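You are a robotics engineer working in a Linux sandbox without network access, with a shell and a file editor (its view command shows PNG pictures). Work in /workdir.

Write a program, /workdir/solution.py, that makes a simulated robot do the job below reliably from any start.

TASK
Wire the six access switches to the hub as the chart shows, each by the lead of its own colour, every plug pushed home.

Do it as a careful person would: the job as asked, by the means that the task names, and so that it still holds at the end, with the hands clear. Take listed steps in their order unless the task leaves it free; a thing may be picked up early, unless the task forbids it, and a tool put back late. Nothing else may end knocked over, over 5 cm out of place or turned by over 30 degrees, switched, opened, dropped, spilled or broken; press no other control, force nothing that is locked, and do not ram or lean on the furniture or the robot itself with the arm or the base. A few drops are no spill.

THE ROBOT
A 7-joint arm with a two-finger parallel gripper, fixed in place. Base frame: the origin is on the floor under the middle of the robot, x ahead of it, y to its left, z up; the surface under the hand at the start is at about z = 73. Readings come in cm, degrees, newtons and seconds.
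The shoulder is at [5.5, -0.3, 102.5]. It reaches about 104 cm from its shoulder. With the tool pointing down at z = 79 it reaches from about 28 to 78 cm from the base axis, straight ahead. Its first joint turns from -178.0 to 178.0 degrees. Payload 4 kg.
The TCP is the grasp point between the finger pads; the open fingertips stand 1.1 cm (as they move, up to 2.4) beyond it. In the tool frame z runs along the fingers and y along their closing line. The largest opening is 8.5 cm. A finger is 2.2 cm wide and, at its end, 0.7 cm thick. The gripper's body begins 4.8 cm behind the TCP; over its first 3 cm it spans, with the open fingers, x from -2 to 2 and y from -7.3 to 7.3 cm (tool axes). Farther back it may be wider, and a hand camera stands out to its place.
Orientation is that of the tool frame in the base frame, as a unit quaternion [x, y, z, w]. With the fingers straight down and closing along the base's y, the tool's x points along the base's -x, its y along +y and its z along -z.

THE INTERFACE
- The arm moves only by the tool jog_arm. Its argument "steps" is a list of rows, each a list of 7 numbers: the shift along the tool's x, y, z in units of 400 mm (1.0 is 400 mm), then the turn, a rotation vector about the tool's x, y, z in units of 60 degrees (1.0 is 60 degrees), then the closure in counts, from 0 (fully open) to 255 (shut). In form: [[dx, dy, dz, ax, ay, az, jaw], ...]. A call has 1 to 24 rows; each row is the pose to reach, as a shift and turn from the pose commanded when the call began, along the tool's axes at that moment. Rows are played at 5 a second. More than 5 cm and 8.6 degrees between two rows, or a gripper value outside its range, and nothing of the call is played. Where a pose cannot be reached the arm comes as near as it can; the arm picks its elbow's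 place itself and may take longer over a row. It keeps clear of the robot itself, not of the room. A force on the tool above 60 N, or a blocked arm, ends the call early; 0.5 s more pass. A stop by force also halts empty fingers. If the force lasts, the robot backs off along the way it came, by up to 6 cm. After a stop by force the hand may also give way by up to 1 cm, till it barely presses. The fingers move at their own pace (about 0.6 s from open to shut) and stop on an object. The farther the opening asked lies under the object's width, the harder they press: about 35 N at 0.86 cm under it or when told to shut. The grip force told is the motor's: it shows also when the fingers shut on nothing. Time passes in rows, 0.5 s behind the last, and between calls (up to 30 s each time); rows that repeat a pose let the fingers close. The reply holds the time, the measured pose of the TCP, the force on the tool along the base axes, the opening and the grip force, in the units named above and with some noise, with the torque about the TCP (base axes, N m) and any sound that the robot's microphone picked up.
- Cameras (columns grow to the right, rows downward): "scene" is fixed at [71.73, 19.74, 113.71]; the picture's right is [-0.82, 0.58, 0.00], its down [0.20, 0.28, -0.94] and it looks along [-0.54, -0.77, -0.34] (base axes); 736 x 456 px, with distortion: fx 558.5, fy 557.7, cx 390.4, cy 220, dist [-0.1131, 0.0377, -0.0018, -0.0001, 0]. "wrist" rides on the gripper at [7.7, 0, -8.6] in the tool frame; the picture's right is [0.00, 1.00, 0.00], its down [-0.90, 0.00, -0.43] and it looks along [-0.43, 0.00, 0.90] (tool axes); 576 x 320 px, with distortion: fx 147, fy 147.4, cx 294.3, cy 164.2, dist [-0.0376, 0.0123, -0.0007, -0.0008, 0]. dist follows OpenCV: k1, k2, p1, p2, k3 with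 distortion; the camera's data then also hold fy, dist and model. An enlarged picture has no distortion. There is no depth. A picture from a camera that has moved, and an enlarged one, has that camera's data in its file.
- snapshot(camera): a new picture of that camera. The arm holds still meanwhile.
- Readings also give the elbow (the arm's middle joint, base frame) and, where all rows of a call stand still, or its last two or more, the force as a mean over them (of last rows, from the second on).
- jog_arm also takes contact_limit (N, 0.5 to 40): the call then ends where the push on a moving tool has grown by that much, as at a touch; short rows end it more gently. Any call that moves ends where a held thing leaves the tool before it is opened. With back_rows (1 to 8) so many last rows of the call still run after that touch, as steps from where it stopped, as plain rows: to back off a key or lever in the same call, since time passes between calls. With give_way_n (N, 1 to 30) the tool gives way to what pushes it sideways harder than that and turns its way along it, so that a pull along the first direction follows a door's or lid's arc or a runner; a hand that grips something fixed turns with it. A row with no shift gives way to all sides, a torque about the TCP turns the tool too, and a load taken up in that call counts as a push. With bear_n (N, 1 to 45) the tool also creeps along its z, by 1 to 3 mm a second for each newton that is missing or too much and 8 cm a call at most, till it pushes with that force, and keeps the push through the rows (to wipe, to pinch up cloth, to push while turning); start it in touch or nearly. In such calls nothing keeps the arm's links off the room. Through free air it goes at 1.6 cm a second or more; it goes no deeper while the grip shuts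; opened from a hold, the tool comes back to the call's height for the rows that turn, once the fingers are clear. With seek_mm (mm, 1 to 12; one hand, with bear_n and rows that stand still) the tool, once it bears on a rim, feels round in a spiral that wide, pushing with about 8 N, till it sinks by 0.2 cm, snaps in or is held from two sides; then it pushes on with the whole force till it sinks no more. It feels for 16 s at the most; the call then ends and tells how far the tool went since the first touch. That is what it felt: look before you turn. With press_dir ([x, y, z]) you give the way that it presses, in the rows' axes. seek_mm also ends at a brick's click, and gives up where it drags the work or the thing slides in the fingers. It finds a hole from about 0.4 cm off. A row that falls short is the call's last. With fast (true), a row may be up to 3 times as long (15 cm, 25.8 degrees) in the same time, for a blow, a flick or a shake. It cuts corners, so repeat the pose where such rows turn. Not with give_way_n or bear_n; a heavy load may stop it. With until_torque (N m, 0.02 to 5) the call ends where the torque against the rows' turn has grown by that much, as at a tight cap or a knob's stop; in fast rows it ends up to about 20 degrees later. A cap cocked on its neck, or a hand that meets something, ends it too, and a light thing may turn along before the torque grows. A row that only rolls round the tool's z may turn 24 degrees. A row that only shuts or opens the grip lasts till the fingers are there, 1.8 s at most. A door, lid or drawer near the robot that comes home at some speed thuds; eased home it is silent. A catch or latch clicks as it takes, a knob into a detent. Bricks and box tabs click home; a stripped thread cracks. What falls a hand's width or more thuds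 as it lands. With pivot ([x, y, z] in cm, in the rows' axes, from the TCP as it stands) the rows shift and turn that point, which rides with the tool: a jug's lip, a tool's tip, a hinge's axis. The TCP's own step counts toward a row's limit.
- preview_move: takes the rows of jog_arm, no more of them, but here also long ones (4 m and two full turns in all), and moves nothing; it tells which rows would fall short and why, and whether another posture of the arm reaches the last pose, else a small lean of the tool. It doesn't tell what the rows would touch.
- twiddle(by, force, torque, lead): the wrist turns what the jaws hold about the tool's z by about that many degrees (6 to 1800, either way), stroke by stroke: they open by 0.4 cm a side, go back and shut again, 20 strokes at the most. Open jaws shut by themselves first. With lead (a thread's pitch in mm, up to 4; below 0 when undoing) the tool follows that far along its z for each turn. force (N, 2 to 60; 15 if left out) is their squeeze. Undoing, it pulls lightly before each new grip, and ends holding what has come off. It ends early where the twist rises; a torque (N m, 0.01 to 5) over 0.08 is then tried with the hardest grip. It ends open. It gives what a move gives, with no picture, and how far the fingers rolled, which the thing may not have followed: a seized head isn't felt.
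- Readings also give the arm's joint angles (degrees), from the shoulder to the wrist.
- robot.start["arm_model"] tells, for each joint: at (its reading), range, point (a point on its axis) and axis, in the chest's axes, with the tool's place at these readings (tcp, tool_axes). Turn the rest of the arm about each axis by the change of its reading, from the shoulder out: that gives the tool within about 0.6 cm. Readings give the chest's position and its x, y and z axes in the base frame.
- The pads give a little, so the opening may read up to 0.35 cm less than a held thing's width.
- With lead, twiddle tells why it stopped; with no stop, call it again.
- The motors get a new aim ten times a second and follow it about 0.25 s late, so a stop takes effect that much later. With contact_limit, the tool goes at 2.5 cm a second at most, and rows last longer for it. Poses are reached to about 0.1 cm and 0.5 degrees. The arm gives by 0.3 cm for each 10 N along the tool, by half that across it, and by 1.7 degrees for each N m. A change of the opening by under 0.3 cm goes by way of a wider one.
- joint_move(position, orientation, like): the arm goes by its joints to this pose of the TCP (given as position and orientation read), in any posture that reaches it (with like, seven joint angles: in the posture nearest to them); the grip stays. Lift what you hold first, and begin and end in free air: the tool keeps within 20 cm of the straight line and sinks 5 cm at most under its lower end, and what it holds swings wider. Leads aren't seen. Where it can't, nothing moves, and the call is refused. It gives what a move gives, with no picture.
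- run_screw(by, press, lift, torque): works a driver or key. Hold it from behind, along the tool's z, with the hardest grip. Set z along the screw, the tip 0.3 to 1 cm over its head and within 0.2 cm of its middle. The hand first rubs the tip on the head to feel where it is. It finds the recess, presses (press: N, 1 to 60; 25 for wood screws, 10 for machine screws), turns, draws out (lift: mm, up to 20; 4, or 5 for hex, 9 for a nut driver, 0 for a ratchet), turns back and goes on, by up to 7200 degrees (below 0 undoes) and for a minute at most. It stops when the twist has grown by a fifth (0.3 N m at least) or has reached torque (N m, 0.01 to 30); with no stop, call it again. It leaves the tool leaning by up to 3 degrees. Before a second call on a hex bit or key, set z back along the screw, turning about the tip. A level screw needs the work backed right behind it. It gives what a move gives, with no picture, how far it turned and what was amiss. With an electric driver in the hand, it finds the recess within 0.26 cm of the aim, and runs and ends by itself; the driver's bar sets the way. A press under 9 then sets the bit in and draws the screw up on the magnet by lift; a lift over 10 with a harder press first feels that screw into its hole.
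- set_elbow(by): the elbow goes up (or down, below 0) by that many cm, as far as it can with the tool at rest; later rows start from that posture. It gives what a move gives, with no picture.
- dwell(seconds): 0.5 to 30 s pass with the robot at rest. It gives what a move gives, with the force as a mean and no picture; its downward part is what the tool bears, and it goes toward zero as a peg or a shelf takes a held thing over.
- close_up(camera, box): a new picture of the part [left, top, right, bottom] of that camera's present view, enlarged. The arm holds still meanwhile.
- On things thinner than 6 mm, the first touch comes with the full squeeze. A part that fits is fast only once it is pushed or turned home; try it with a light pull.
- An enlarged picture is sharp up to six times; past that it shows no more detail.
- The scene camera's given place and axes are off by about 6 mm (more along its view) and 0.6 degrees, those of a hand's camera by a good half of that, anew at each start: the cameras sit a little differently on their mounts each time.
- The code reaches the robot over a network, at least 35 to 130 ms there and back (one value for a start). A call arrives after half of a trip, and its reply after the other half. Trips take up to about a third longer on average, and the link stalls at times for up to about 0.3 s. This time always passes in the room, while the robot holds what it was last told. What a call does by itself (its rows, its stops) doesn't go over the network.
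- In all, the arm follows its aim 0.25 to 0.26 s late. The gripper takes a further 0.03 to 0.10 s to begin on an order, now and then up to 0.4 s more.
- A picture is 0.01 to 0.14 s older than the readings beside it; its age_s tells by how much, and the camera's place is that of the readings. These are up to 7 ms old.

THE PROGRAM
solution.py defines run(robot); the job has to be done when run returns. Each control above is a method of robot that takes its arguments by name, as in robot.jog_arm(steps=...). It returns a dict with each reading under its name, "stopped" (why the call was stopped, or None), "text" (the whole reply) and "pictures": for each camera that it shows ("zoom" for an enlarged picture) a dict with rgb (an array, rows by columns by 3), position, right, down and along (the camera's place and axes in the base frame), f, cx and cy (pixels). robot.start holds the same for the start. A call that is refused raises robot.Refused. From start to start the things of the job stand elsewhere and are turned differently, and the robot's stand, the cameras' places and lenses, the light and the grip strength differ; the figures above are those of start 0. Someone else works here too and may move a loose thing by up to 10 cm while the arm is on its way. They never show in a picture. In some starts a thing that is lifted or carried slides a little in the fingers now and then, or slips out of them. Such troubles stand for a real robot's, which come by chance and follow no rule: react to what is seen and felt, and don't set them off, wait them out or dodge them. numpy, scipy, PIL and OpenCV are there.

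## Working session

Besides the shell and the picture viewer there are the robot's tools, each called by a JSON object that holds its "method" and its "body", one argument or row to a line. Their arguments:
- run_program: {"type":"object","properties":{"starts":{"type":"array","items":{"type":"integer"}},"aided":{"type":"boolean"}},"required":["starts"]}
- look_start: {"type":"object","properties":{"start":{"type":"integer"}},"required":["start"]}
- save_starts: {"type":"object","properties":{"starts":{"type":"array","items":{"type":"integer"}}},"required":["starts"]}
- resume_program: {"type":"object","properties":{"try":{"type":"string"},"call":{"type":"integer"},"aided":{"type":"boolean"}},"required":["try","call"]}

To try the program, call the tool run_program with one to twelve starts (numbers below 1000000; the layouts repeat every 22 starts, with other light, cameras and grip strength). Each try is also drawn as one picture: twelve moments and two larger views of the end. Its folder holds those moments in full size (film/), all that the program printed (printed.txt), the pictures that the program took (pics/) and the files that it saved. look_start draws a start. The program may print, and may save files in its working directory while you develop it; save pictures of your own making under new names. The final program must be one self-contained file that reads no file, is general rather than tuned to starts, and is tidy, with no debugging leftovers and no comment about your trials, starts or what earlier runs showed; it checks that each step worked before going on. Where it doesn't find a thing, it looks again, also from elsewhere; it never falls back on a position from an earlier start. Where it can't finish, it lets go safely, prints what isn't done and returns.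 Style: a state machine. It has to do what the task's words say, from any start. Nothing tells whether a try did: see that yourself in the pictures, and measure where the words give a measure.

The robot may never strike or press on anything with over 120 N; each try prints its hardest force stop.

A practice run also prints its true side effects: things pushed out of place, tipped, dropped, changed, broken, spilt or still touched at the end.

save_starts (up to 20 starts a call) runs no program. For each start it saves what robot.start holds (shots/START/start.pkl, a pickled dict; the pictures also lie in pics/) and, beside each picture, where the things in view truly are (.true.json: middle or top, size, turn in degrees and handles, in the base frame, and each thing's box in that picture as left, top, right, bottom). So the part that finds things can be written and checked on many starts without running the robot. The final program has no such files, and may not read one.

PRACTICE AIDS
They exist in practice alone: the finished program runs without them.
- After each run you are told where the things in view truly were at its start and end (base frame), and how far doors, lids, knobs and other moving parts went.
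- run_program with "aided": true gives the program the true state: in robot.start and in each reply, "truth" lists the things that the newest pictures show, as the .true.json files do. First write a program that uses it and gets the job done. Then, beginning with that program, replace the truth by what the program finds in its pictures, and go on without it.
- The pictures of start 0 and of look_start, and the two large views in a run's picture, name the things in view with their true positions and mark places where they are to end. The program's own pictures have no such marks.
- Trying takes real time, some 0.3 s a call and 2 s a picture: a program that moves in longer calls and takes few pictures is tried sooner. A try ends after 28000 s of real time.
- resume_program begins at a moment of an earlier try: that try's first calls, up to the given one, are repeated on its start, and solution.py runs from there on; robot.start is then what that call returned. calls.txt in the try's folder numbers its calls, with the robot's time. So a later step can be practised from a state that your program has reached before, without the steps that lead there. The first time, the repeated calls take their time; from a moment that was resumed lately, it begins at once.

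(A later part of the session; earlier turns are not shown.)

View /workdir/v/a.png

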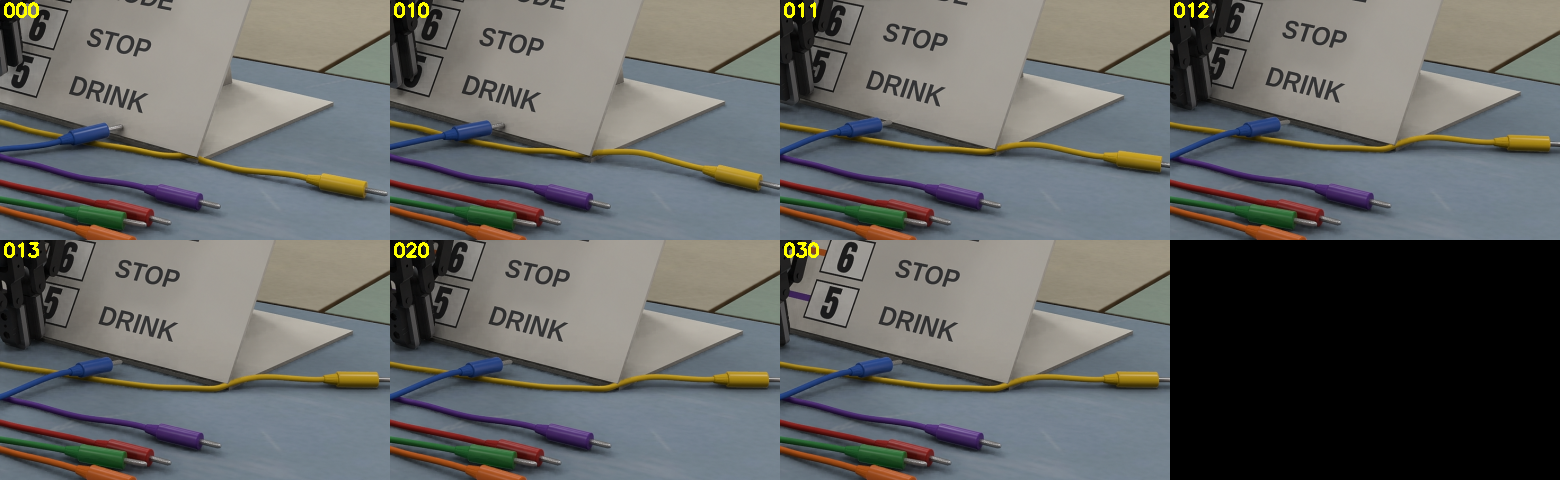

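```bash
cd /workdir && for r in runs/02[5-9]_* runs/030_*; do echo == $r; grep -E "^wind|^freeing grip" $r/log.txt | cut -c1-110 | head -14; done; ls runs/02[5-9]_*/p_* runs/030_*/p_* | head -50 | tr '\n' ' '; cat pm.py
```

```text
== runs/025_start18
== runs/026_start18
wind 0 True 0.0 [ 0.14 -0.04 -0.38] [ 0.03  -0.007 -0.008] 1.09 [-49.  64.  -4.  61. -25.  37. -29.]
wind 20 True 0.0 [ 0.45  0.59 -0.38] [-0.001  0.033  0.04 ] 1.09 [-51.  64.  -9.  61. -19.  37. -12.]
wind 40 True 0.0 [ 0.61  0.41 -0.39] [0.002 0.013 0.018] 1.09 [-53.  64. -13.  63. -14.  34.   5.]
wind 60 True 0.0 [0.94 0.8  0.34] [0.017 0.011 0.05 ] 1.09 [-54.  64. -17.  64.  -7.  34.  20.]
wind 80 True 0.0 [0.85 0.64 0.48] [0.013 0.057 0.047] 1.09 [-56.  64. -21.  65.  -0.  32.  36.]
wind 100 True 0.0 [ 0.82 -0.49  1.9 ] [0.058 0.024 0.078] 1.09 [-58.  64. -26.  67.   6.  31.  51.]
wind 120 True 0.0 [ 0.27 -0.81  4.9 ] [0.267 0.048 0.169] 1.09 [-59.  65. -30.  67.  13.  32.  66.]
wind 140 True 0.0 [0.47 0.78 1.88] [0.112 0.07  0.077] 1.09 [-60.  65. -33.  69.  20.  31.  80.]
wind 160 True 0.0 [0.28 0.12 0.23] [0.083 0.078 0.1  ] 1.09 [-62.  66. -38.  69.  27.  31.  96.]
wind 180 True 0.0 [ 0.4  -0.39  0.58] [0.045 0.237 0.296] 1.09 [-64.  68. -42.  68.  33.  34. 112.]
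wind 200 True 0.0 [-0.58 -0.63  0.49] [-0.04   0.157  0.143] 1.09 [-65.  69. -45.  69.  40.  34. 128.]
wind 220 True 0.0 [0.34 2.08 3.11] [-0.067  0.093  0.061] 1.09 [-66.  71. -50.  68.  45.  37. 146.]
== runs/027_start18
== runs/028_start18
freeing grip 0.0 [ -22.   73.   58.   60.  -82.   62. -166.] [-0.16  0.41  5.15]
freeing grip 0.01 [ -31.   70.   40.   54.  -64.   57. -164.] [-0.79  0.46  4.44]
== runs/029_start18
freeing grip 0.0 [ -35.   75.   40.   34.  -55.   72. -170.] [-0.7   1.33  8.26]
freeing grip 0.02 [ -36.   76.   40.   30.  -55.   74. -172.] [-0.48  0.92  6.73]
== runs/030_start18
runs/026_start18/p_00.png runs/026_start18/p_01.png runs/026_start18/p_02.png runs/026_start18/p_03.png runs/026_start18/p_04.png runs/026_start18/p_05.png runs/026_start18/p_06.png runs/026_start18/p_07.png runs/026_start18/p_08.png runs/026_start18/p_09.png runs/026_start18/p_10.png runs/026_start18/p_11.png runs/027_start18/p_00.png runs/027_start18/p_00w.png runs/027_start18/p_01.png runs/027_start18/p_02.png runs/027_start18/p_03.png runs/027_start18/p_04.png runs/027_start18/p_05.png runs/027_start18/p_06.png runs/027_start18/p_07.png runs/027_start18/p_08.png runs/027_start18/p_09.png runs/027_start18/p_10.png runs/028_start18/p_100.png runs/028_start18/p_1z.png runs/028_start18/p_200.png runs/028_start18/p_2z.png runs/029_start18/p_100.png runs/029_start18/p_1z.png runs/029_start18/p_200.png runs/029_start18/p_2z.png runs/030_start18/p_00.png runs/030_start18/p_1a.png runs/030_start18/p_1b.png runs/030_start18/p_2a.png runs/030_start18/p_2b.png runs/030_start18/p_3a.png runs/030_start18/p_3b.png runs/030_start18/p_4a.png runs/030_start18/p_4b.png runs/030_start18/p_9.png import cv2,glob,sys,numpy as np,os
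fs=sorted(glob.glob(f'/workdir/runs/{sys.argv[1]}/p_*.png')); cols=int(sys.argv[2]) if len(sys.argv)>2 else 3
ims=[]
for f in fs:
    m=cv2.imread(f); w=1560//cols; m=cv2.resize(m,(w,w*m.shape[0]//m.shape[1]),interpolation=cv2.INTER_AREA); cv2.putText(m,os.path.basename(f)[2:-4],(3,16),0,0.6,(0,255,255),2); ims.append(m)
h=max(m.shape[0] for m in ims); ims=[np.pad(m,((0,h-m.shape[0]),(0,0),(0,0))) for m in ims]
while len(ims)%cols: ims.append(ims[0]*0)
cv2.imwrite('/workdir/v/a.png',np.vstack([np.hstack(ims[i:i+cols]) for i in range(0,len(ims),cols)]))grep: runs/025_start18/log.txt: No such file or directory
```

```bash
cd /workdir && sed -n '/^def trace_cable/,/^def /p;/^class Leads/,$p' src/e_leads.py; cat t38.py
```

```text
class Leads:
    """The leads in three views from above: for each its points, its middle line, its plugs and what lies on it."""

    def __init__(self, views, bench, chart):
        self.views, self.bench = views, bench
        for view in views:
            self.blank_fixed_colours(view, bench, chart)
        self.points, self.plugs = [], []
        for colour in range(len(COLOURS)):
            points, girth = self.carve(colour)
            keep = (chart.clearance(points) > 0.7) | (points[:, 2] < bench.table_z + 1.3)
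            self.points.append(thinned(points[keep], 0.25))
            self.plugs.append(self.find_plugs(colour, points[keep], girth[keep]))
        self.lines = [whole_line(points) for points in self.points]
        hidden = [hidden_stretches(points, line) for points, line in zip(self.points, self.lines)]
        self.covered_by = [{other for other, points in enumerate(self.points) if other != colour and len(stretch)
                            and cKDTree(points).query(stretch)[0].min() < 0.45} for colour, stretch in enumerate(hidden)]
        self.points = [np.vstack(both) for both in zip(self.points, hidden)]

    @staticmethod
    def blank_fixed_colours(view, bench, chart):
        """Takes the caps, their socket rings and the chart's discs out of a view's colour labels."""
        circle = np.array([level(yaw) for yaw in range(0, 360, 20)])
        for colour in range(len(COLOURS)):
            cap = bench.caps[colour] + (CAP_RADIUS + 0.15) * circle
            shapes = [np.vstack([cap, cap - 1.1 * UP]), bench.sockets[6 + colour] + (RING_OUTER + 0.15) * circle]
            shapes += [middle + 2.1 * circle[:, :2] @ [chart.across, chart.upward] for middle, _ in chart.marks()]
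            blank = np.zeros(view.labels.shape, np.uint8)
            for shape in shapes:
                if view.sees(shape).any():
                    cv2.fillConvexPoly(blank, cv2.convexHull(np.rint(view.project(shape)).astype(np.int32)), 1)
            view.labels[(blank > 0) & (view.labels == colour)] = -1

    def carve(self, colour):
        """Points that have the colour in all views, and the least half-width in cm that it has there."""
        masks = [(view.labels == colour).astype(np.uint8) for view in self.views]
        first = self.views[0]
        rays = first.rays(np.argwhere(masks[0])[:, ::-1])
        rays = rays[rays[:, 2] < -0.3]
        ground = self.bench.local(first.place + rays * (self.bench.table_z - first.place[2]) / rays[:, 2:])
        rays = rays[(np.abs(ground[:, 0]) < 75) & (ground[:, 1] > -25) & (ground[:, 1] < 50)]
        heights = self.bench.table_z + np.r_[np.arange(0.1, 4, 0.15), np.arange(4, 20, 0.25)]
        points = (first.place + rays[:, None] * ((heights - first.place[2]) / rays[:, 2:])[..., None]).reshape(-1, 3)
        for view, mask in zip(self.views[1:], masks[1:]):
            points = points[view.lookup(mask, points, 0) > 0]
        girth = np.full(len(points), np.inf)
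        for view, mask in zip(self.views, masks):
            depth = cv2.distanceTransform(cv2.morphologyEx(mask, cv2.MORPH_CLOSE, disc(2)), cv2.DIST_L2, 5) - 0.5
            girth = np.minimum(girth, view.lookup(depth, points, 0) / view.scale(points))
        return points, girth

    def find_plugs(self, colour, points, girth):
        ways = np.array([np.cos(pitch) * level(yaw) + np.sin(pitch) * UP for yaw in range(0, 360, 10)
                         for pitch in np.radians([-85, -60, -40, -20, 0, 20, 40])])
        ahead = BARREL_LENGTH / 2 + np.arange(-1.0, 1.01, 0.25)
        plugs = []
        for _ in range(5):
            if not len(points) or girth.max() < 0.27:
                break
            near = np.linalg.norm(points - points[girth.argmax()], axis=1)
            core = (near < 1.5) & (girth > 0.75 * girth.max())
            middle = points[core].mean(0)
            faces = (middle + ahead[:, None, None] * ways).reshape(-1, 3)
            guesses = np.tile(ways, (len(ahead), 1))
            likeness = plug_likeness(self.views, colour, faces, guesses)
            best = likeness.argmax()
            used = near < 1.5
            if likeness[best] > 0.45:
                plug = fit_loose_plug(self.views, Plug(colour, faces[best], guesses[best]))
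                likeness = plug_likeness(self.views, colour, plug.face[None], plug.way[None])[0]
                plug.score = min(likeness, plug.score + 0.15)
                if plug.score > 0.55 and all(np.linalg.norm(plug.middle - p.middle) > 1.0 for p in plugs):
                    plugs.append(plug)
                    used |= distance_to_segment(points, plug.face, plug.tail) < 1.1
            points, girth = points[~used], girth[~used]
        return sorted(plugs, key=lambda plug: -plug.score)[:2]


def trace_cable(points, start):
def trace_cable(points, start):
    """The middle line of a cable's points, in steps of about 1 cm, from `start` to the far end."""
    """The middle line of a cable's points, in steps of about 1 cm, from `start` to the far end."""
    nodes = thinned(points, 0.6)
    nodes = thinned(points, 0.6)
    if len(nodes) < 5:
    if len(nodes) < 5:
        return np.empty((0, 3))
        return np.empty((0, 3))
    gaps = np.linalg.norm(nodes[:, None] - nodes, axis=2)
    gaps = np.linalg.norm(nodes[:, None] - nodes, axis=2)
    lengths, before = dijkstra(np.where(gaps < 5, gaps + 2 * np.maximum(gaps - 1.2, 0), 0), return_predecessors=True,
    lengths, before = dijkstra(np.where(gaps < 5, gaps + 2 * np.maximum(gaps - 1.2, 0), 0), return_predecessors=True,
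                               indices=np.linalg.norm(nodes - start, axis=1).argmin())
                               indices=np.linalg.norm(nodes - start, axis=1).argmin())
    node, path = np.where(np.isfinite(lengths), lengths, -1).argmax(), []
    node, path = np.where(np.isfinite(lengths), lengths, -1).argmax(), []
    while node >= 0:
    while node >= 0:
        middle = points[np.linalg.norm((points - nodes[node]) * [1, 1, 0.6], axis=1) < 0.8].mean(0)
        middle = points[np.linalg.norm((points - nodes[node]) * [1, 1, 0.6], axis=1) < 0.8].mean(0)
        if not path or np.linalg.norm(middle - path[-1]) > 0.8:
        if not path or np.linalg.norm(middle - path[-1]) > 0.8:
            path.append(middle)
            path.append(middle)
        node = before[node]
        node = before[node]
    return np.array(path[::-1])
    return np.array(path[::-1])




def whole_line(points):
def whole_line(points):
    """The middle line of a cable from end to end."""
    line = trace_cable(points, np.median(points, 0)) if len(points) else points
    return trace_cable(points, line[-1]) if len(line) else line


def hidden_stretches(points, line):
    """Points that join a cable's points where something hides it."""
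    if len(line) < 2:
        return np.empty((0, 3))
    line = np.vstack([np.linspace(a, b, int(np.linalg.norm(b - a) / 0.15) + 2) for a, b in zip(line, line[1:])])
    return line[cKDTree(points).query(line)[0] > 0.3]


def cables_near(views, place, table_z):
    """For each colour the points round a place that have it in all these views."""
    span = np.arange(-4.5, 4.5, 0.15)
    grid = np.stack(np.meshgrid(place[0] + span, place[1] + span, np.arange(table_z + 0.1, place[2] + 1.2, 0.15)), -1)
    labels = np.array([view.lookup(view.labels, grid, -1) for view in views])
    return [grid[(labels == colour).all(0)] for colour in range(len(COLOURS))]


def thinned(points, cell):
    """One point, the mean, for each cube of that size."""
    if not len(points):
        return points
    _, group, counts = np.unique(np.floor(points / cell), axis=0, return_inverse=True, return_counts=True)
    return np.stack([np.bincount(group.ravel(), points[:, k]) for k in range(3)], 1) / counts[:, None]


def distance_to_segment(points, a, b):
    share = np.clip((points - a) @ (b - a) / ((b - a) @ (b - a)), 0, 1)
    return np.linalg.norm(points - a - np.multiply.outer(share, b - a), axis=-1)
from dev import *
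import sys
for spec in sys.argv[1:]:
    run,n=spec.split(':'); arm,b,ch,vs,home=state(run,int(n))
    L=Leads(vs,b,ch); room=Room(b,ch,set(home),L.points)
    plug=settled(max(L.plugs[2],key=lambda p:p.middle@ch.across),b.table_z,0.3)
    t=time.time(); print(spec,sorted(home),ch.catches(L.points[2]),plug.middle[2]-b.table_z); g=plan_freeing(arm,room,plug); print(time.time()-t, g and len(winding_path(arm,room,g)[0]))
```

```bash
cd /workdir && ls && wc -l src/*.py && cat build.sh && cat src/a_core.py
```

```text
at.py
base.py
build.sh
cal0.pkl
cam.py
camstats.npy
dev.py
e.py
e1.py
e2.py
e3.py
e4.py
e5.py
e6.py
e7.py
e8.py
e9.py
ed.py
holds.pkl
kin.py
lab.py
lc.sh
lg.sh
loose.npy
mkholds.py
mkres.py
mont.py
old
pics
pm.py
res.py
runs
shots
solution.py
src
start0
sv.py
t1.py
t10.py
t11.py
t12.py
t13.py
t14.py
t15.py
t16.py
t17.py
t18.py
t19.py
t2.py
t20.py
t21.py
t22.py
t23.py
t24.py
t25.py
t26.py
t27.py
t28.py
t29.py
t3.py
t30.py
t31.py
t32.py
t33.py
t34.py
t35.py
t36.py
t37.py
t38.py
t39.py
t4.py
t40.py
t5.py
t6.py
t7.py
t8.py
t9.py
tight.npy
v
w1.py
   213 src/a_core.py
   233 src/b_arm.py
   169 src/c_row.py
   101 src/d_chart.py
   327 src/e_leads.py
   364 src/f_room.py
   696 src/g_job.py
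    30 src/x_dev.py
  2133 total
#!/bin/bash
# dev build: all parts plus the logging helpers
cd /workdir; python3 - "$@" <<'PY'
import glob,sys
parts=[open(f).read().rstrip('\n')+'\n' for f in sorted(glob.glob('src/[a-x]_*.py'))]
parts+=[open(f).read() for f in sys.argv[1:]]
open('solution.py','w').write('\n\n'.join(parts))
PY
python3 -m pyflakes solution.py 2>/dev/null || python3 -c "import ast;ast.parse(open('solution.py').read())"
"""Wires six access switches to their hub as the chart shows.

A state machine: find the row of switches, measure the sockets (which also calibrates the hand
camera), read the chart, then, plug by plug: survey the leads, pick a plug up with the hand leaning,
stand it upright over its socket, push it home and check it.  Units are cm, degrees and newtons.
"""
from collections import Counter
from dataclasses import dataclass
from enum import Enum, auto
from itertools import product

import cv2
import numpy as np
from scipy.ndimage import binary_fill_holes, map_coordinates
from scipy.optimize import least_squares, linear_sum_assignment
from scipy.sparse.csgraph import dijkstra
from scipy.spatial import cKDTree
from scipy.spatial.transform import Rotation

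LEFT, UP = np.eye(3)[1:]
COLOURS = ("red", "orange", "yellow", "green", "blue", "purple")
HUES = ((-22, 13), (13, 38), (38, 78), (95, 172), (207, 243), (250, 312))

# Sizes of the things.
TABLE_Z = 73.0
HUB_HEIGHT, HUB_PITCH, HUB_DISC = 2.6, 3.4, 0.76
CAP_HEIGHT, CAP_RADIUS, CAP_TO_SOCKET = 2.3, 3.0, 4.3
BLOCK_HEIGHT, RING_OUTER, RING_INNER = 2.0, 0.85, 0.5
BARREL_RADIUS, BARREL_LENGTH, RELIEF_LENGTH, PIN_LENGTH = 0.55, 2.8, 0.9, 1.4
CABLE_RADIUS, CABLE_LENGTH = 0.2, 42.0
HUB_BOX = ((-10.7, -4.1, 0.0), (10.7, 3.3, HUB_HEIGHT))
HUB_FEET = ((7.0, -6.3, 0.0), (9.5, 5.5, 0.5))
BLOCK_BOX = ((-1.4, -3.0, -BLOCK_HEIGHT), (1.4, 1.4, 0.0))
CHART_WIDTH, CHART_HEIGHT, CHART_LEAN, CHART_FOOT = 43.0, 29.7, 30.0, 0.9
CHART_TOP_ROW, CHART_PITCH, CHART_DISC_X, CHART_LINE_END_X, CHART_BOX_X = 22.0, 3.865, -17.1, 2.45, 4.55

# Sizes of the robot.
UPPER_ARM, FOREARM, HAND_LENGTH = 42.1, 31.4, 31.0
JOINT_LIMITS = np.array([172.0, 122.0, 172.0, 142.0, 172.0, 115.0, 172.0])
JOINT_MARGINS = np.array([40.0, 25.0, 60.0, 14.0, 50.0, 20.0, 50.0])
ELBOW_SWINGS = np.arange(-60.0, 61.0, 10.0)
FINGER_CORNER = np.array([-1.1, 0.0, 2.4])
RELEASE_WIDTH = 1.8
SEATED_GAP = 0.13
WINDING = 360.0

# The angles at which a plug may lie between the fingers, each with its cost in the plans.
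HOLDS = {40: 0.0, 46: 0.4, 33: 0.3, 27: 0.7}

# The numerals 1 to 6 as the chart prints them, row by row, 2 mm to a mark.
NUMERALS = (
    "........ ...###.. ..####.. ..####.. ...###.. ...###.. ...###.. "
    "...###.. ...###.. ...###.. ...###.. ...###.. ...###.. ........",
    "........ .#####.. .######. .##..##. .##..##. .##.###. ....###. "
    "...###.. ...##... ..###... .###.... .######. .######. ........",
    "........ ..####.. .######. .##..##. .....##. ....###. ...####. "
    "....###. .....##. .##..##. .##..##. .######. .######. ........",
    "........ ...####. ..#####. ..#####. ..#####. ..#####. .##.###. "
    ".##.###. .##.###. #######. ######## ....###. ....###. ........",
    "........ .######. .######. .##..... .#####.. .######. .######. "
    ".....##. .....##. .##..##. .##..##. .######. .######. ........",
    "........ ..####.. .######. .##..##. .##..... .##..... .######. "
    ".######. .##..##. .##..##. .##..##. .######. ..####.. ........",
)


# ---------------------------------------------------------------- geometry

def unit(v):
    v = np.asarray(v, float)
    return v / np.linalg.norm(v, axis=-1, keepdims=True)


def wrap(angle):
    return (angle + 180.0) % 360.0 - 180.0


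def heading(v):
    return float(np.degrees(np.arctan2(v[1], v[0])))


def level(yaw):
    return np.array([np.cos(np.radians(yaw)), np.sin(np.radians(yaw)), 0.0])


def turn(axis, angle):
    """The matrix of a turn about a unit axis, or one for each of several angles."""
    cross = np.cross(np.eye(3), axis)
    angle = np.radians(angle)[..., None, None]
    return np.eye(3) + np.sin(angle) * cross + (1 - np.cos(angle)) * cross @ cross


def angle_between(a, b):
    return float(np.degrees(np.arccos(np.clip(unit(a) @ unit(b), -1, 1))))


def tool_axes(yaw, tilt):
    """The camera's side of the hand faces `yaw`; the fingers lean that way by `tilt`."""
    x = level(yaw)
    return np.column_stack([x, np.cross(-UP, x), -UP]) @ turn(LEFT, tilt)


def disc(radius):
    n = int(radius)
    rows, cols = np.mgrid[-n:n + 1, -n:n + 1]
    return (np.hypot(rows, cols) <= radius).astype(np.uint8)


class Sheet:
    """A rectangle of a plane, sampled as a picture: columns run along `across`, rows along `along`."""

    def __init__(self, origin, across, along, span_across, span_along, step):
        self.across, self.along, self.step = np.asarray(across), np.asarray(along), step
        self.corner = origin + span_across[0] * self.across + span_along[0] * self.along
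        self.shape = (int(round((span_along[1] - span_along[0]) / step)) + 1,
                      int(round((span_across[1] - span_across[0]) / step)) + 1)

    @classmethod
    def around(cls, centre, half, step):
        return cls(np.asarray(centre, float), level(0), level(90), (-half, half), (-half, half), step)

    def point(self, col, row):
        return self.corner + self.step * (np.multiply.outer(col, self.across) + np.multiply.outer(row, self.along))

    def grid(self):
        rows, cols = np.indices(self.shape)
        return self.point(cols, rows)


# ---------------------------------------------------------------- pictures

def colour_labels(rgb):
    """For each pixel the index of its lead colour, or -1."""
    hue, sat, value = cv2.split(cv2.cvtColor(rgb.astype(np.float32) / 255, cv2.COLOR_RGB2HSV))
    hue = (hue + 30) % 360 - 30
    labels = np.full(hue.shape, -1, np.int8)
    for index, (low, high) in enumerate(HUES):
        floor = {"blue": 0.47, "green": 0.36, "purple": 0.36}.get(COLOURS[index], 0.44)
        labels[(hue >= low) & (hue < high) & (sat > floor) & (sat * value > 0.09)] = index
    return labels


def softness(rgb):
    """How much a camera's pictures need sharpening, by the steepness of their edges: 0 for a sharp one."""
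    grey = rgb.astype(np.float32).mean(2)
    slope, span = np.hypot(*np.gradient(grey)), cv2.morphologyEx(grey, cv2.MORPH_GRADIENT, disc(3))
    edges = (slope == cv2.dilate(slope, disc(1))) & (span > 50)
    return float(np.clip((0.54 - np.percentile(slope[edges] / span[edges], 80)) / 0.08, 0, 2)) if edges.any() else 0.0


def sharpened(picture, amount):
    rgb = picture["rgb"]
    return {**picture, "rgb": cv2.addWeighted(rgb, 1 + amount, cv2.GaussianBlur(rgb, (0, 0), 1.0), -amount, 0)}


class View:
    """A picture with its camera.  `mount` corrects the camera's place: a shift and a turn in its own axes."""

    def __init__(self, picture, mount=None):
        self.rgb = picture["rgb"]
        self.told_place = np.array(picture["position"], float)
        self.told_axes = np.array([picture["right"], picture["down"], picture["along"]], float)
        self.focal = np.array([picture["f"], picture.get("fy", picture["f"])], float)
        self.centre = np.array([picture["cx"], picture["cy"]], float)
        self.dist = np.array(picture.get("dist", np.zeros(5)), float)
        self.size = np.array(self.rgb.shape[1::-1])
        self._labels = None
        self.correct(np.zeros(6) if mount is None else mount)

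    def correct(self, mount):
        self.place = self.told_place + mount[:3] @ self.told_axes
        self.axes = Rotation.from_rotvec(mount[3:]).as_matrix() @ self.told_axes

    @property
    def labels(self):
        if self._labels is None:
            self._labels = colour_labels(cv2.GaussianBlur(self.rgb, (0, 0), 0.6))
        return self._labels

    def project(self, points):
        q = (np.asarray(points) - self.place) @ self.axes.T
        xy = np.clip(q[..., :2] / np.maximum(q[..., 2:], 1e-3), -4, 4)
        if self.dist.any():
            k1, k2, p1, p2, k3 = self.dist
            x, y = xy[..., 0], xy[..., 1]
            r2 = x * x + y * y
            gain = 1 + r2 * (k1 + r2 * (k2 + r2 * k3))
            xy = np.stack([x * gain + 2 * p1 * x * y + p2 * (r2 + 2 * x * x),
                           y * gain + p1 * (r2 + 2 * y * y) + 2 * p2 * x * y], -1)
        return xy * self.focal + self.centre

    def sees(self, points, margin=0):
        pixels = self.project(points)
        return ((pixels >= margin) & (pixels <= self.size - 1 - margin)).all(-1)

    def scale(self, point):
        """Pixels for each cm at that point."""
        return self.focal[0] / ((point - self.place) @ self.axes[2])

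    def rays(self, pixels):
        """Directions through pixels of a picture without distortion."""
        return np.column_stack([(pixels - self.centre) / self.focal, np.ones(len(pixels))]) @ self.axes

    def lookup(self, image, points, outside):
        """The values of an image of this view's size at these points."""
        pixels = np.rint(self.project(points)).astype(int)
        inside = ((pixels >= 0) & (pixels < self.size)).all(-1)
        pixels[~inside] = 0
        return np.where(inside, image[pixels[..., 1], pixels[..., 0]], outside)

    def sample(self, points, image=None):
        pixels = self.project(points).astype(np.float32)
        return cv2.remap(self.rgb if image is None else image, pixels[..., 0], pixels[..., 1], cv2.INTER_LINEAR)
```

```bash
cd /workdir && cat src/f_room.py
```

```text
# ---------------------------------------------------------------- room for the hand

def hand_balls(width):
    """Balls that fill the hand and its mouth: centres in the tool frame, radii, and which are fingertips."""
    half = width / 2
    finger = [(x, half + 0.35, z, 0.35) for x in (0.28, 0.82) for z in (2.1, 1.6, 1.05, 0.5)]
    finger += [(0.55, half + 0.7, -0.2, 0.7), (0.55, half + 0.75, -1.2, 0.75), (0.6, half + 1.2, -2.0, 0.85),
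               (1.1, 0.7 * half + 0.9, -3.5, 1.0), (1.1, 0.4 * half + 1.2, -5.2, 1.0), (0.4, 4.6, -7.3, 1.5)]
    finger += [(0.4, y, z, 0.9) for y, z in np.linspace((half + 2.4, -2.7), (5.5 + 0.25 * half, -6.4), 5)]
    balls = [(sx * x, sy * y, z, r) for x, y, z, r in finger for sx in (-1, 1) for sy in (-1, 1)]
    balls += [(0, y, -7.4, 2.2) for y in (-2.4, 0, 2.4)] + [(0, 0, z, 3.9) for z in (-11.5, -14)]
    balls += [(0, 0, z, 4.9) for z in range(-17, -38, -4)] + [(8, 0, -9.7, 2.0), (5.5, 0, -11, 1.3)]
    balls += [(-4.1, y, z, 1.6) for y in (-1.3, 0, 1.3) for z in (-9.7, -11.4)]
    balls += [(6, y, -15.5, 2.4) for y in (-3, 0, 3)] + [(x, 0, z, 0.5) for x in (-0.5, 0.5) for z in (1.2, 0, -1.2, -2.4)]
    balls = np.array(balls, float)
    return balls[:, :3], balls[:, 3], balls[:, 3] < 0.5


def box_distance(points, low, high):
    return np.linalg.norm(np.maximum(np.maximum(np.subtract(low, points), np.subtract(points, high)), 0), axis=-1)


def post_distance(points, top, radius):
    offset = points - top
    return np.hypot(np.maximum(np.hypot(offset[..., 0], offset[..., 1]) - radius, 0), np.maximum(offset[..., 2], 0))


class Room:
    """What the hand has to keep off: the firm things, and the leads, which give way."""

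    def __init__(self, bench, chart, taken, cables):
        self.bench, self.chart, self.taken, self.cables = bench, chart, taken, cables
        self.trees = [cKDTree(points) for points in cables]
        self.top = max([bench.table_z, *(np.sort(points[:, 2])[-5] for points in cables if len(points) > 5)])

    def with_cables(self, cables):
        return Room(self.bench, self.chart, self.taken, [np.vstack(both) for both in zip(self.cables, cables)])

    def without_flat_cables(self):
        return Room(self.bench, self.chart, self.taken,
                    [points[points[:, 2] > self.bench.table_z + 1.2] for points in self.cables])

    def clearance(self, points, but=None):
        """Distance to the hub, the switches, the chart and the standing plugs but the one in socket `but`."""
        bench = self.bench
        local = bench.local(points)
        folded = np.concatenate([np.abs(local[..., :1]), local[..., 1:]], -1)
        distances = [self.chart.clearance(points) - 0.4, box_distance(local, *HUB_BOX), box_distance(folded, *HUB_FEET)]
        for cap, socket in zip(bench.caps, bench.local(bench.sockets[6:])):
            distances.append(post_distance(points, cap, CAP_RADIUS + 0.5))
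            distances.append(box_distance(local - socket, *BLOCK_BOX))
        for index in self.taken - {but}:
            top = bench.sockets[index] + (BARREL_LENGTH + RELIEF_LENGTH) * UP
            distances.append(post_distance(points, top, BARREL_RADIUS))
        return np.min(distances, 0)

    def hand_clearance(self, poses, width, but=None):
        """The least gap between hand and firm things; the fingertips may come nearer, and touch the table."""
        centres, radii, tips = hand_balls(width)
        points = np.array([pose.to_base(centres) for pose in poses])
        gaps = self.clearance(points, but) - radii + 0.2 * tips
        return min(gaps.min(), (points[..., 2] - radii)[:, ~tips].min() - self.bench.table_z)

    def lead_distance(self, points, but=None):
        return np.min([tree.query(points, distance_upper_bound=8)[0].clip(max=8)
                       for colour, tree in enumerate(self.trees) if colour != but], 0)

    def brush(self, poses, width, but=None):
        """How deep the hand dips into leads other than the one of colour `but`, summed over these poses."""
        centres, radii, _ = hand_balls(width)
        points = np.array([pose.to_base(centres) for pose in poses])
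        return np.maximum(radii - self.lead_distance(points, but), 0).max(1).sum()

    def pinch_gap(self, pose, width, but):
        """The gap between other leads and the space that the fingertips sweep as they shut."""
        span = np.linspace(-width / 2 - 0.7, width / 2 + 0.7, 13)
        points = [(x, y, z) for x in np.linspace(-1.05, 1.05, 6) for y in span for z in (2.35, 1.9, 1.4, 0.9)]
        return self.lead_distance(pose.to_base(points), but).min()

    def snare_gap(self, pose, width, but):
        """The gap between other leads and the way down of the fingers' mouth: what crosses that gets caught."""
        mouth = pose.to_base([(0, y, FINGER_CORNER[2]) for y in np.linspace(-width / 2, width / 2, 5)])
        return self.lead_distance(mouth + np.arange(2, 24, 0.5)[:, None, None] * UP, but).min()


# ---------------------------------------------------------------- planning

def plan_route(arm, chart, goal, posture, height):
    """Poses with their postures that lead up to `height`, across and down to a goal, keeping off the chart."""
    centres, radii, _ = hand_balls(arm.width)

    def misses(joints, even, place):
        pose = arm.hand_at(joints)
        points = pose.to_base(centres)
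        crowding = [height - 3 - (points[:, 2] - radii).min(),
                    2.5 - (chart.clearance(points) - radii).min() if chart else 0,
                    (pose.tilt - 65) / 10, *(np.abs(joints) - JOINT_LIMITS) / 2]
        return np.r_[pose.place - place, (joints - even) / 8, 3 * np.maximum(crowding, 0)]

    count = int(max(np.linalg.norm(goal.place - arm.pose.place) / 16, np.abs(posture - arm.joints).max() / 35)) + 1
    route = []
    for even, place in zip(np.linspace(arm.joints, posture, count + 1), np.linspace(arm.pose.place, goal.place, count + 1)):
        joints = least_squares(misses, even, args=(even, np.r_[place[:2], max(place[2], height)]), ftol=1e-3).x
        route.append((arm.hand_at(joints), joints))
    return [step for step in route if not step[0].is_near(arm.pose, 2, 6) and not step[0].is_near(goal, 2, 6)] \
        + [(goal, posture)]


@dataclass
class Grasp:
    """A pose of the hand, its opening, how hard it is to get there, and the plug as it will sit in the tool frame."""
    pose: Pose
    width: float
    cost: float
    held: Plug = None


def tip_corner(tilt):
    """The fingertips' lower corner in the tool frame."""
    return FINGER_CORNER * [np.clip(tilt / 20, -1, 1), 1, 1]


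def nominal_hold(colour, angle, behind):
    """A plug in the tool frame at `angle` to the fingers, whose corner is `behind` its face and flush with its side."""
    way = turn(LEFT, angle) @ UP
    return Plug(colour, FINGER_CORNER + behind * way + BARREL_RADIUS * np.cross(LEFT, way), way)


def opening(skew, play):
    """How wide the fingers open to come down skew on a plug."""
    return (2 * BARREL_RADIUS + 2.2 * abs(np.sin(np.radians(skew)))) / np.cos(np.radians(skew)) + play


def reach_cost(arm, room, pose, width, colour):
    """What it takes to bring the open fingers down to a pose on a lead; inf if they can't get there."""
    descent = [pose.shifted(height * UP) for height in (0, 1.5, 4, 8)]
    gap = room.pinch_gap(pose, width, colour)
    if gap < 0.18:
        return np.inf
    strain, firm = arm.strain(descent[0], descent[-1]), room.hand_clearance(descent, width)
    snare = room.snare_gap(pose, width, colour)
    if strain >= 1 or firm < 0.3 or snare < 0.5:
        return np.inf
    return 2 * strain ** 2 + max(0.8 - firm, 0) + 8 * max(0.5 - gap, 0) + 2 * max(1.2 - snare, 0) \
        + 0.3 * room.brush(descent, width, colour)


def plan_grasp(arm, room, plug, holds):
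    """The best way to take a loose plug so that it can be plugged in, or None.

    `holds` gives a cost for each angle between plug and fingers.  These may come `skew` to the plug, as they turn it
    into line when they shut.
    """
    def choice_cost(choice):
        skew, angle, behind, play = choice
        return abs(skew) / 20 + holds[angle] + abs(behind - 2.1) + 0.6 * (1.4 - play)

    best = None
    for choice in sorted(product((0, 12, -12, 24, -24, 36, -36), holds, (2.1, 1.8, 2.35), (1.4, 0.9, 0.55)),
                         key=choice_cost):
        if best and choice_cost(choice) > best.cost - 0.1:
            break
        skew, angle, behind, play = choice
        tilt = 90 + plug.pitch - angle
        width = opening(skew, play)
        held = nominal_hold(plug.colour, angle, behind)
        pose = Pose.holding(held.at(-behind), plug.at(-behind), heading(plug.way) + skew, tilt)
        pose = pose.shifted(max(room.bench.table_z - pose.to_base(tip_corner(tilt))[2], 0) * UP)
        cost = choice_cost(choice) + reach_cost(arm, room, pose, width, plug.colour)
        if cost < (best.cost if best else np.inf):
            best = Grasp(pose, width, cost, held)
    return best


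def plan_shallow_grasp(arm, room, plug):
    """The best way to shift a plug with the fingertips, or None.

    They keep above the cables that lie beside it, unless the hand has to lean towards the shoulder to reach it.
    """
    table_z, above, best = room.bench.table_z, room.without_flat_cables(), None
    for lean, skew, behind, play, flip in product((0, 13), (0, 15, -15, 30, -30, 45, -45), (1.4, 0.7, 2.1), (1.2, 0.6),
                                                  (0, 180)):
        cost = lean / 10 + abs(skew) / 20 + abs(behind - 1.4) + 0.6 * (1.2 - play) + flip / 360
        if best and cost > best.cost - 0.1:
            continue
        middle = plug.at(-behind)
        tips = np.r_[middle[:2], max(middle[2] - BARREL_RADIUS, table_z + 2 * CABLE_RADIUS)]
        axes = turn(level(heading(middle - arm.shoulder) - 90), lean) @ tool_axes(heading(plug.way) + skew + flip, 0)
        pose, width = Pose(tips - axes @ tip_corner(0), axes), opening(skew, play)
        cost += reach_cost(arm, room if lean else above, pose, width, plug.colour)
        if cost < (best.cost if best else np.inf):
            way = level(heading(plug.way) + skew)
            best = Grasp(pose, width, cost, Plug(plug.colour, middle + behind * way, way).seen_from(pose))
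    return best


def winding_path(arm, room, grasp):
    """Poses that wind a caught cable round the fingers, as far as the wrist turns, and how many degrees that is short.

    The fingers lean off the chart's card and bear on its corner.
    """
    chart, start, held = room.chart, grasp.pose, grasp.held
    tips = start.to_base(tip_corner(0))
    side = chart.side_of(tips)
    corner = chart.foot + side * (CHART_WIDTH / 2 + 1.5) * chart.across - 1.2 * chart.forward
    lean = Rotation.align_vectors([turn(chart.across, 26) @ -UP], [start.axes[:, 2]])[0].as_rotvec()
    ends = np.array([*product((-1.1, 1.1), (-1.25, 1.25), (FINGER_CORNER[2],)), held.at(PIN_LENGTH + 0.2), held.tail])
    angles = np.arange(0, WINDING - side * wrap(heading(start.axes @ held.way) - heading(side * chart.across)), 10)
    poses = []
    for angle in angles:
        share = min(angle / 100, 1)
        axes = Rotation.from_rotvec(share * lean).as_matrix() @ start.axes @ turn(UP, -side * angle)
        place = tips + share * (corner - tips) - axes @ tip_corner(0)
        poses.append(Pose(np.r_[place[:2], room.bench.table_z + 0.3 - (ends @ axes[2]).min()], axes))
    while poses and arm.strain(start, *poses) >= 1:
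        poses.pop()
    return poses, 10 * (len(angles) - len(poses))


def plan_freeing(arm, room, plug):
    """The best grasp of a plug for winding its cable out from under the chart, or None.

    A whole turn takes all of the wrist's range, and fingers that come skew to the plug and begin the turn as they shut.
    """
    side, best = room.chart.side_of(plug.middle), None
    for skew, tilt, facing in product((0, 30, 38, 45), (8, 20, 34, 40), (1, -1)):
        yaw, width = heading(plug.way) + side * skew, opening(skew, 0.9)
        axes = turn(level(yaw), 0 if skew else 8 * side) @ tool_axes(yaw + 90 - 90 * facing, facing * tilt)
        turned = Plug(plug.colour, plug.at(-1.2) + 1.2 * level(yaw), level(yaw))
        corner = np.r_[turned.at(tilt / 80 - 2.0)[:2], room.bench.table_z + (width / 2 + 0.7) * abs(axes[2, 1])]
        pose = Pose(corner - axes @ tip_corner(20 * facing), axes)
        grasp = Grasp(pose, width, skew / 30 + reach_cost(arm, room, pose, width, plug.colour), turned.seen_from(pose))
        if grasp.cost < (best.cost if best else np.inf):
            path, short = winding_path(arm, room, grasp)
            grasp.cost += short / 30 + arm.best_posture(pose, *path)[1] / 2
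            log("  freeing", skew, tilt, facing, round(grasp.cost, 2), short, arm.best_posture(pose, *path)[0].round())
            if short < 170 and (best is None or grasp.cost < best.cost):
                best = grasp
    return best


def plan_pinch(arm, room, colour, line, anchor, tried):
    """The best way to take a lead by its cable near the start of `line`, or None; `tried` are places to shun.

    Cable that the line doesn't account for is taken to hang beyond its start.
    """
    if len(line) < 3:
        return None
    lengths = np.r_[0, np.cumsum(np.linalg.norm(np.diff(line, axis=0), axis=1))]
    reaches = np.zeros(len(line)) if anchor is None else np.linalg.norm(line - anchor, axis=1)
    unseen = max(CABLE_LENGTH - reaches.min() - lengths[-1 if anchor is None else reaches.argmin()] - 2, 0)
    best = None
    for index in range(1, min(len(line) - 1, 22)):
        point, way = line[index], unit(line[index - 1] - line[index + 1])
        beyond = min(lengths[index] + unseen, CABLE_LENGTH - reaches[index] - 3)
        if abs(way[2]) > 0.75 or room.clearance(point) < 0.3 or beyond > CABLE_LENGTH - 16:
            continue
        base = lengths[index] / 5 + 3 * sum(np.linalg.norm(point - place) < 2 for place in tried)
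        for skew, tilt, width, flip in product((0, 25, -25, 45, -45), (25, 45, 0, -25), (2.2, 1.3), (0, 180)):
            cost = base + abs(skew) / 30 + abs(tilt - 25) / 60 + 0.5 * (2.2 - width) + flip / 360
            if best and cost > best.cost - 0.1:
                continue
            width += abs(skew) / 30
            corner = np.r_[point[:2], max(point[2] - 0.9, room.bench.table_z)]
            pose = Pose.holding(tip_corner(tilt), corner, heading(way) + skew + flip, tilt)
            cost += reach_cost(arm, room, pose, width, colour)
            if cost < (best.cost if best else np.inf):
                along = level(heading(way) + skew)
                face = corner + 0.4 * UP + (beyond + RELIEF_LENGTH + BARREL_LENGTH) * along
                best = Grasp(pose, width, cost, Plug(colour, face, along).seen_from(pose))
    return best


def overhang(held):
    """The length of cable between the fingers and a held lead's plug."""
    return (held.tail - tip_corner(0)) @ held.way


def plan_laying(arm, room, held, now, other_end, anchored):
    """Where to lay a held end of a lead, whose plug lies as `now`, so that it is easy to take again, or None.

    The cable is stiff and pushes the plug along unless it lies nearly stretched; an anchored one must not go taut.
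    A free end that is not behind the row is dragged there.
    """
    bench, beyond = room.bench, overhang(held)
    stretch = CABLE_LENGTH + (20 if bench.local(other_end)[1] < 2 else 0)
    tilt = float(np.clip(wrap(90 * np.sign(held.way[0]) - np.degrees(np.arctan2(held.way[0], held.way[2]))), -30, 50))
    options = []
    for across, away, lean in product(range(-39, 40, 3), range(8, 27, 2), range(0, 181, 20)):
        way = level(heading(bench.across) + lean)
        plug = Plug(held.colour, bench.point(across, away, BARREL_RADIUS) + way * BARREL_LENGTH / 2, way)
        fingers = plug.tail - beyond * way
        if bench.local(fingers)[1] < 6:
            continue
        span, bend = np.linalg.norm(plug.tail - other_end), abs(wrap(heading(plug.tail - other_end) - heading(way)))
        cost = np.linalg.norm(plug.middle - now.middle) / 20 + abs(away - 14) / 12 + 1 - way[:2] @ now.way[:2]
        if not anchored:
            options.append((cost + abs(way @ bench.away) + bend / 60 + max(stretch - span, 0) / 4, plug))
        elif np.linalg.norm(fingers - other_end) < CABLE_LENGTH - beyond - 6:
            options.append((cost + bend / 20 + abs(CABLE_LENGTH - 10 - span) / 3, plug))
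    if not options:
        return None
    spines = np.array([plug.at(np.arange(-5.0, 3.0)) for _, plug in options])
    space = np.minimum(room.lead_distance(spines, held.colour), room.clearance(spines) - 1).min(1)
    costs = np.array([cost for cost, _ in options]) + 2 * np.maximum(2.5 - space, 0)
    for plug in (options[index][1] for index in costs.argsort()[:80]):
        pose = Pose.holding(held.middle, plug.middle, heading(plug.way) + (180 if held.way[0] < 0 else 0), tilt)
        lowest = pose.to_base([tip_corner(tilt), held.face, held.at(-BARREL_LENGTH)])[:, 2] \
            - [0, BARREL_RADIUS, BARREL_RADIUS]
        pose = pose.shifted((bench.table_z - lowest.min()) * UP)
        if reach_cost(arm, room, pose, 3.0, held.colour) < 2:
            grasp = plan_grasp(arm, room, plug, HOLDS)
            if grasp and grasp.cost < 2:
                return pose
    return None


def plugging_pose(socket, held, yaw):
    """The hand that has the plug `held` (in the tool frame) upright and home in the socket."""
    axes = tool_axes(yaw, -np.degrees(np.arctan2(held.way[0], held.way[2])))
    axes = turn(level(yaw), np.degrees(np.arcsin(held.way[1]))) @ axes
    return Pose(socket - axes @ held.face, axes)


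def stand_off(bench, berth):
    """Where the hand waits before it brings a plug to its socket, pushing other leads aside."""
    return berth.shifted(2.5 * bench.away + (PIN_LENGTH + 2.5) * UP)


def plan_plugging(arm, room, index, held):
    """The best pose of the hand for a plug that is home in a socket, or None.

    The hand leans away from the robot if it can, which tips the cable towards the robot, off the loose leads.
    """
    best = None
    for lean in sorted(range(-180, 180, 10), key=abs):
        cost = (lean / (50 if index < 6 else 75)) ** 2
        if best and cost > best.cost:
            break
        pose = plugging_pose(room.bench.sockets[index], held, heading(room.bench.away) + lean)
        sweep = [stand_off(room.bench, pose), pose, pose.shifted(2 * UP), pose.backed(2), pose.backed(5)]
        firm, strain = room.hand_clearance(sweep, RELEASE_WIDTH, but=index), arm.strain(*sweep)
        if firm > 0.3 and strain < 1:
            cost += 2 * strain ** 2 + max(1.0 - firm, 0) + 0.25 * room.brush(sweep, RELEASE_WIDTH, held.colour)
            if best is None or cost < best.cost:
                best = Grasp(pose, RELEASE_WIDTH, cost, held)
    return best


def plan_berths(arm, room, index, colour):
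    """For each angle of hold with which a plug can go into this socket, the best pose of the hand."""
    berths = {angle: plan_plugging(arm, room, index, nominal_hold(colour, angle, 2.1)) for angle in HOLDS}
    return {angle: berth for angle, berth in berths.items() if berth}


def best_berth(arm, room, index, colour):
    """The best way to take hold of the plug that stands in a socket, or None."""
    return min(plan_berths(arm, room, index, colour).values(), key=lambda berth: berth.cost, default=None)


def hold_costs(berths):
    """What each angle of hold costs more than the best of them."""
    costs = {angle: HOLDS[angle] + berth.cost for angle, berth in berths.items()}
    return {angle: cost - min(costs.values()) for angle, cost in costs.items()}
```

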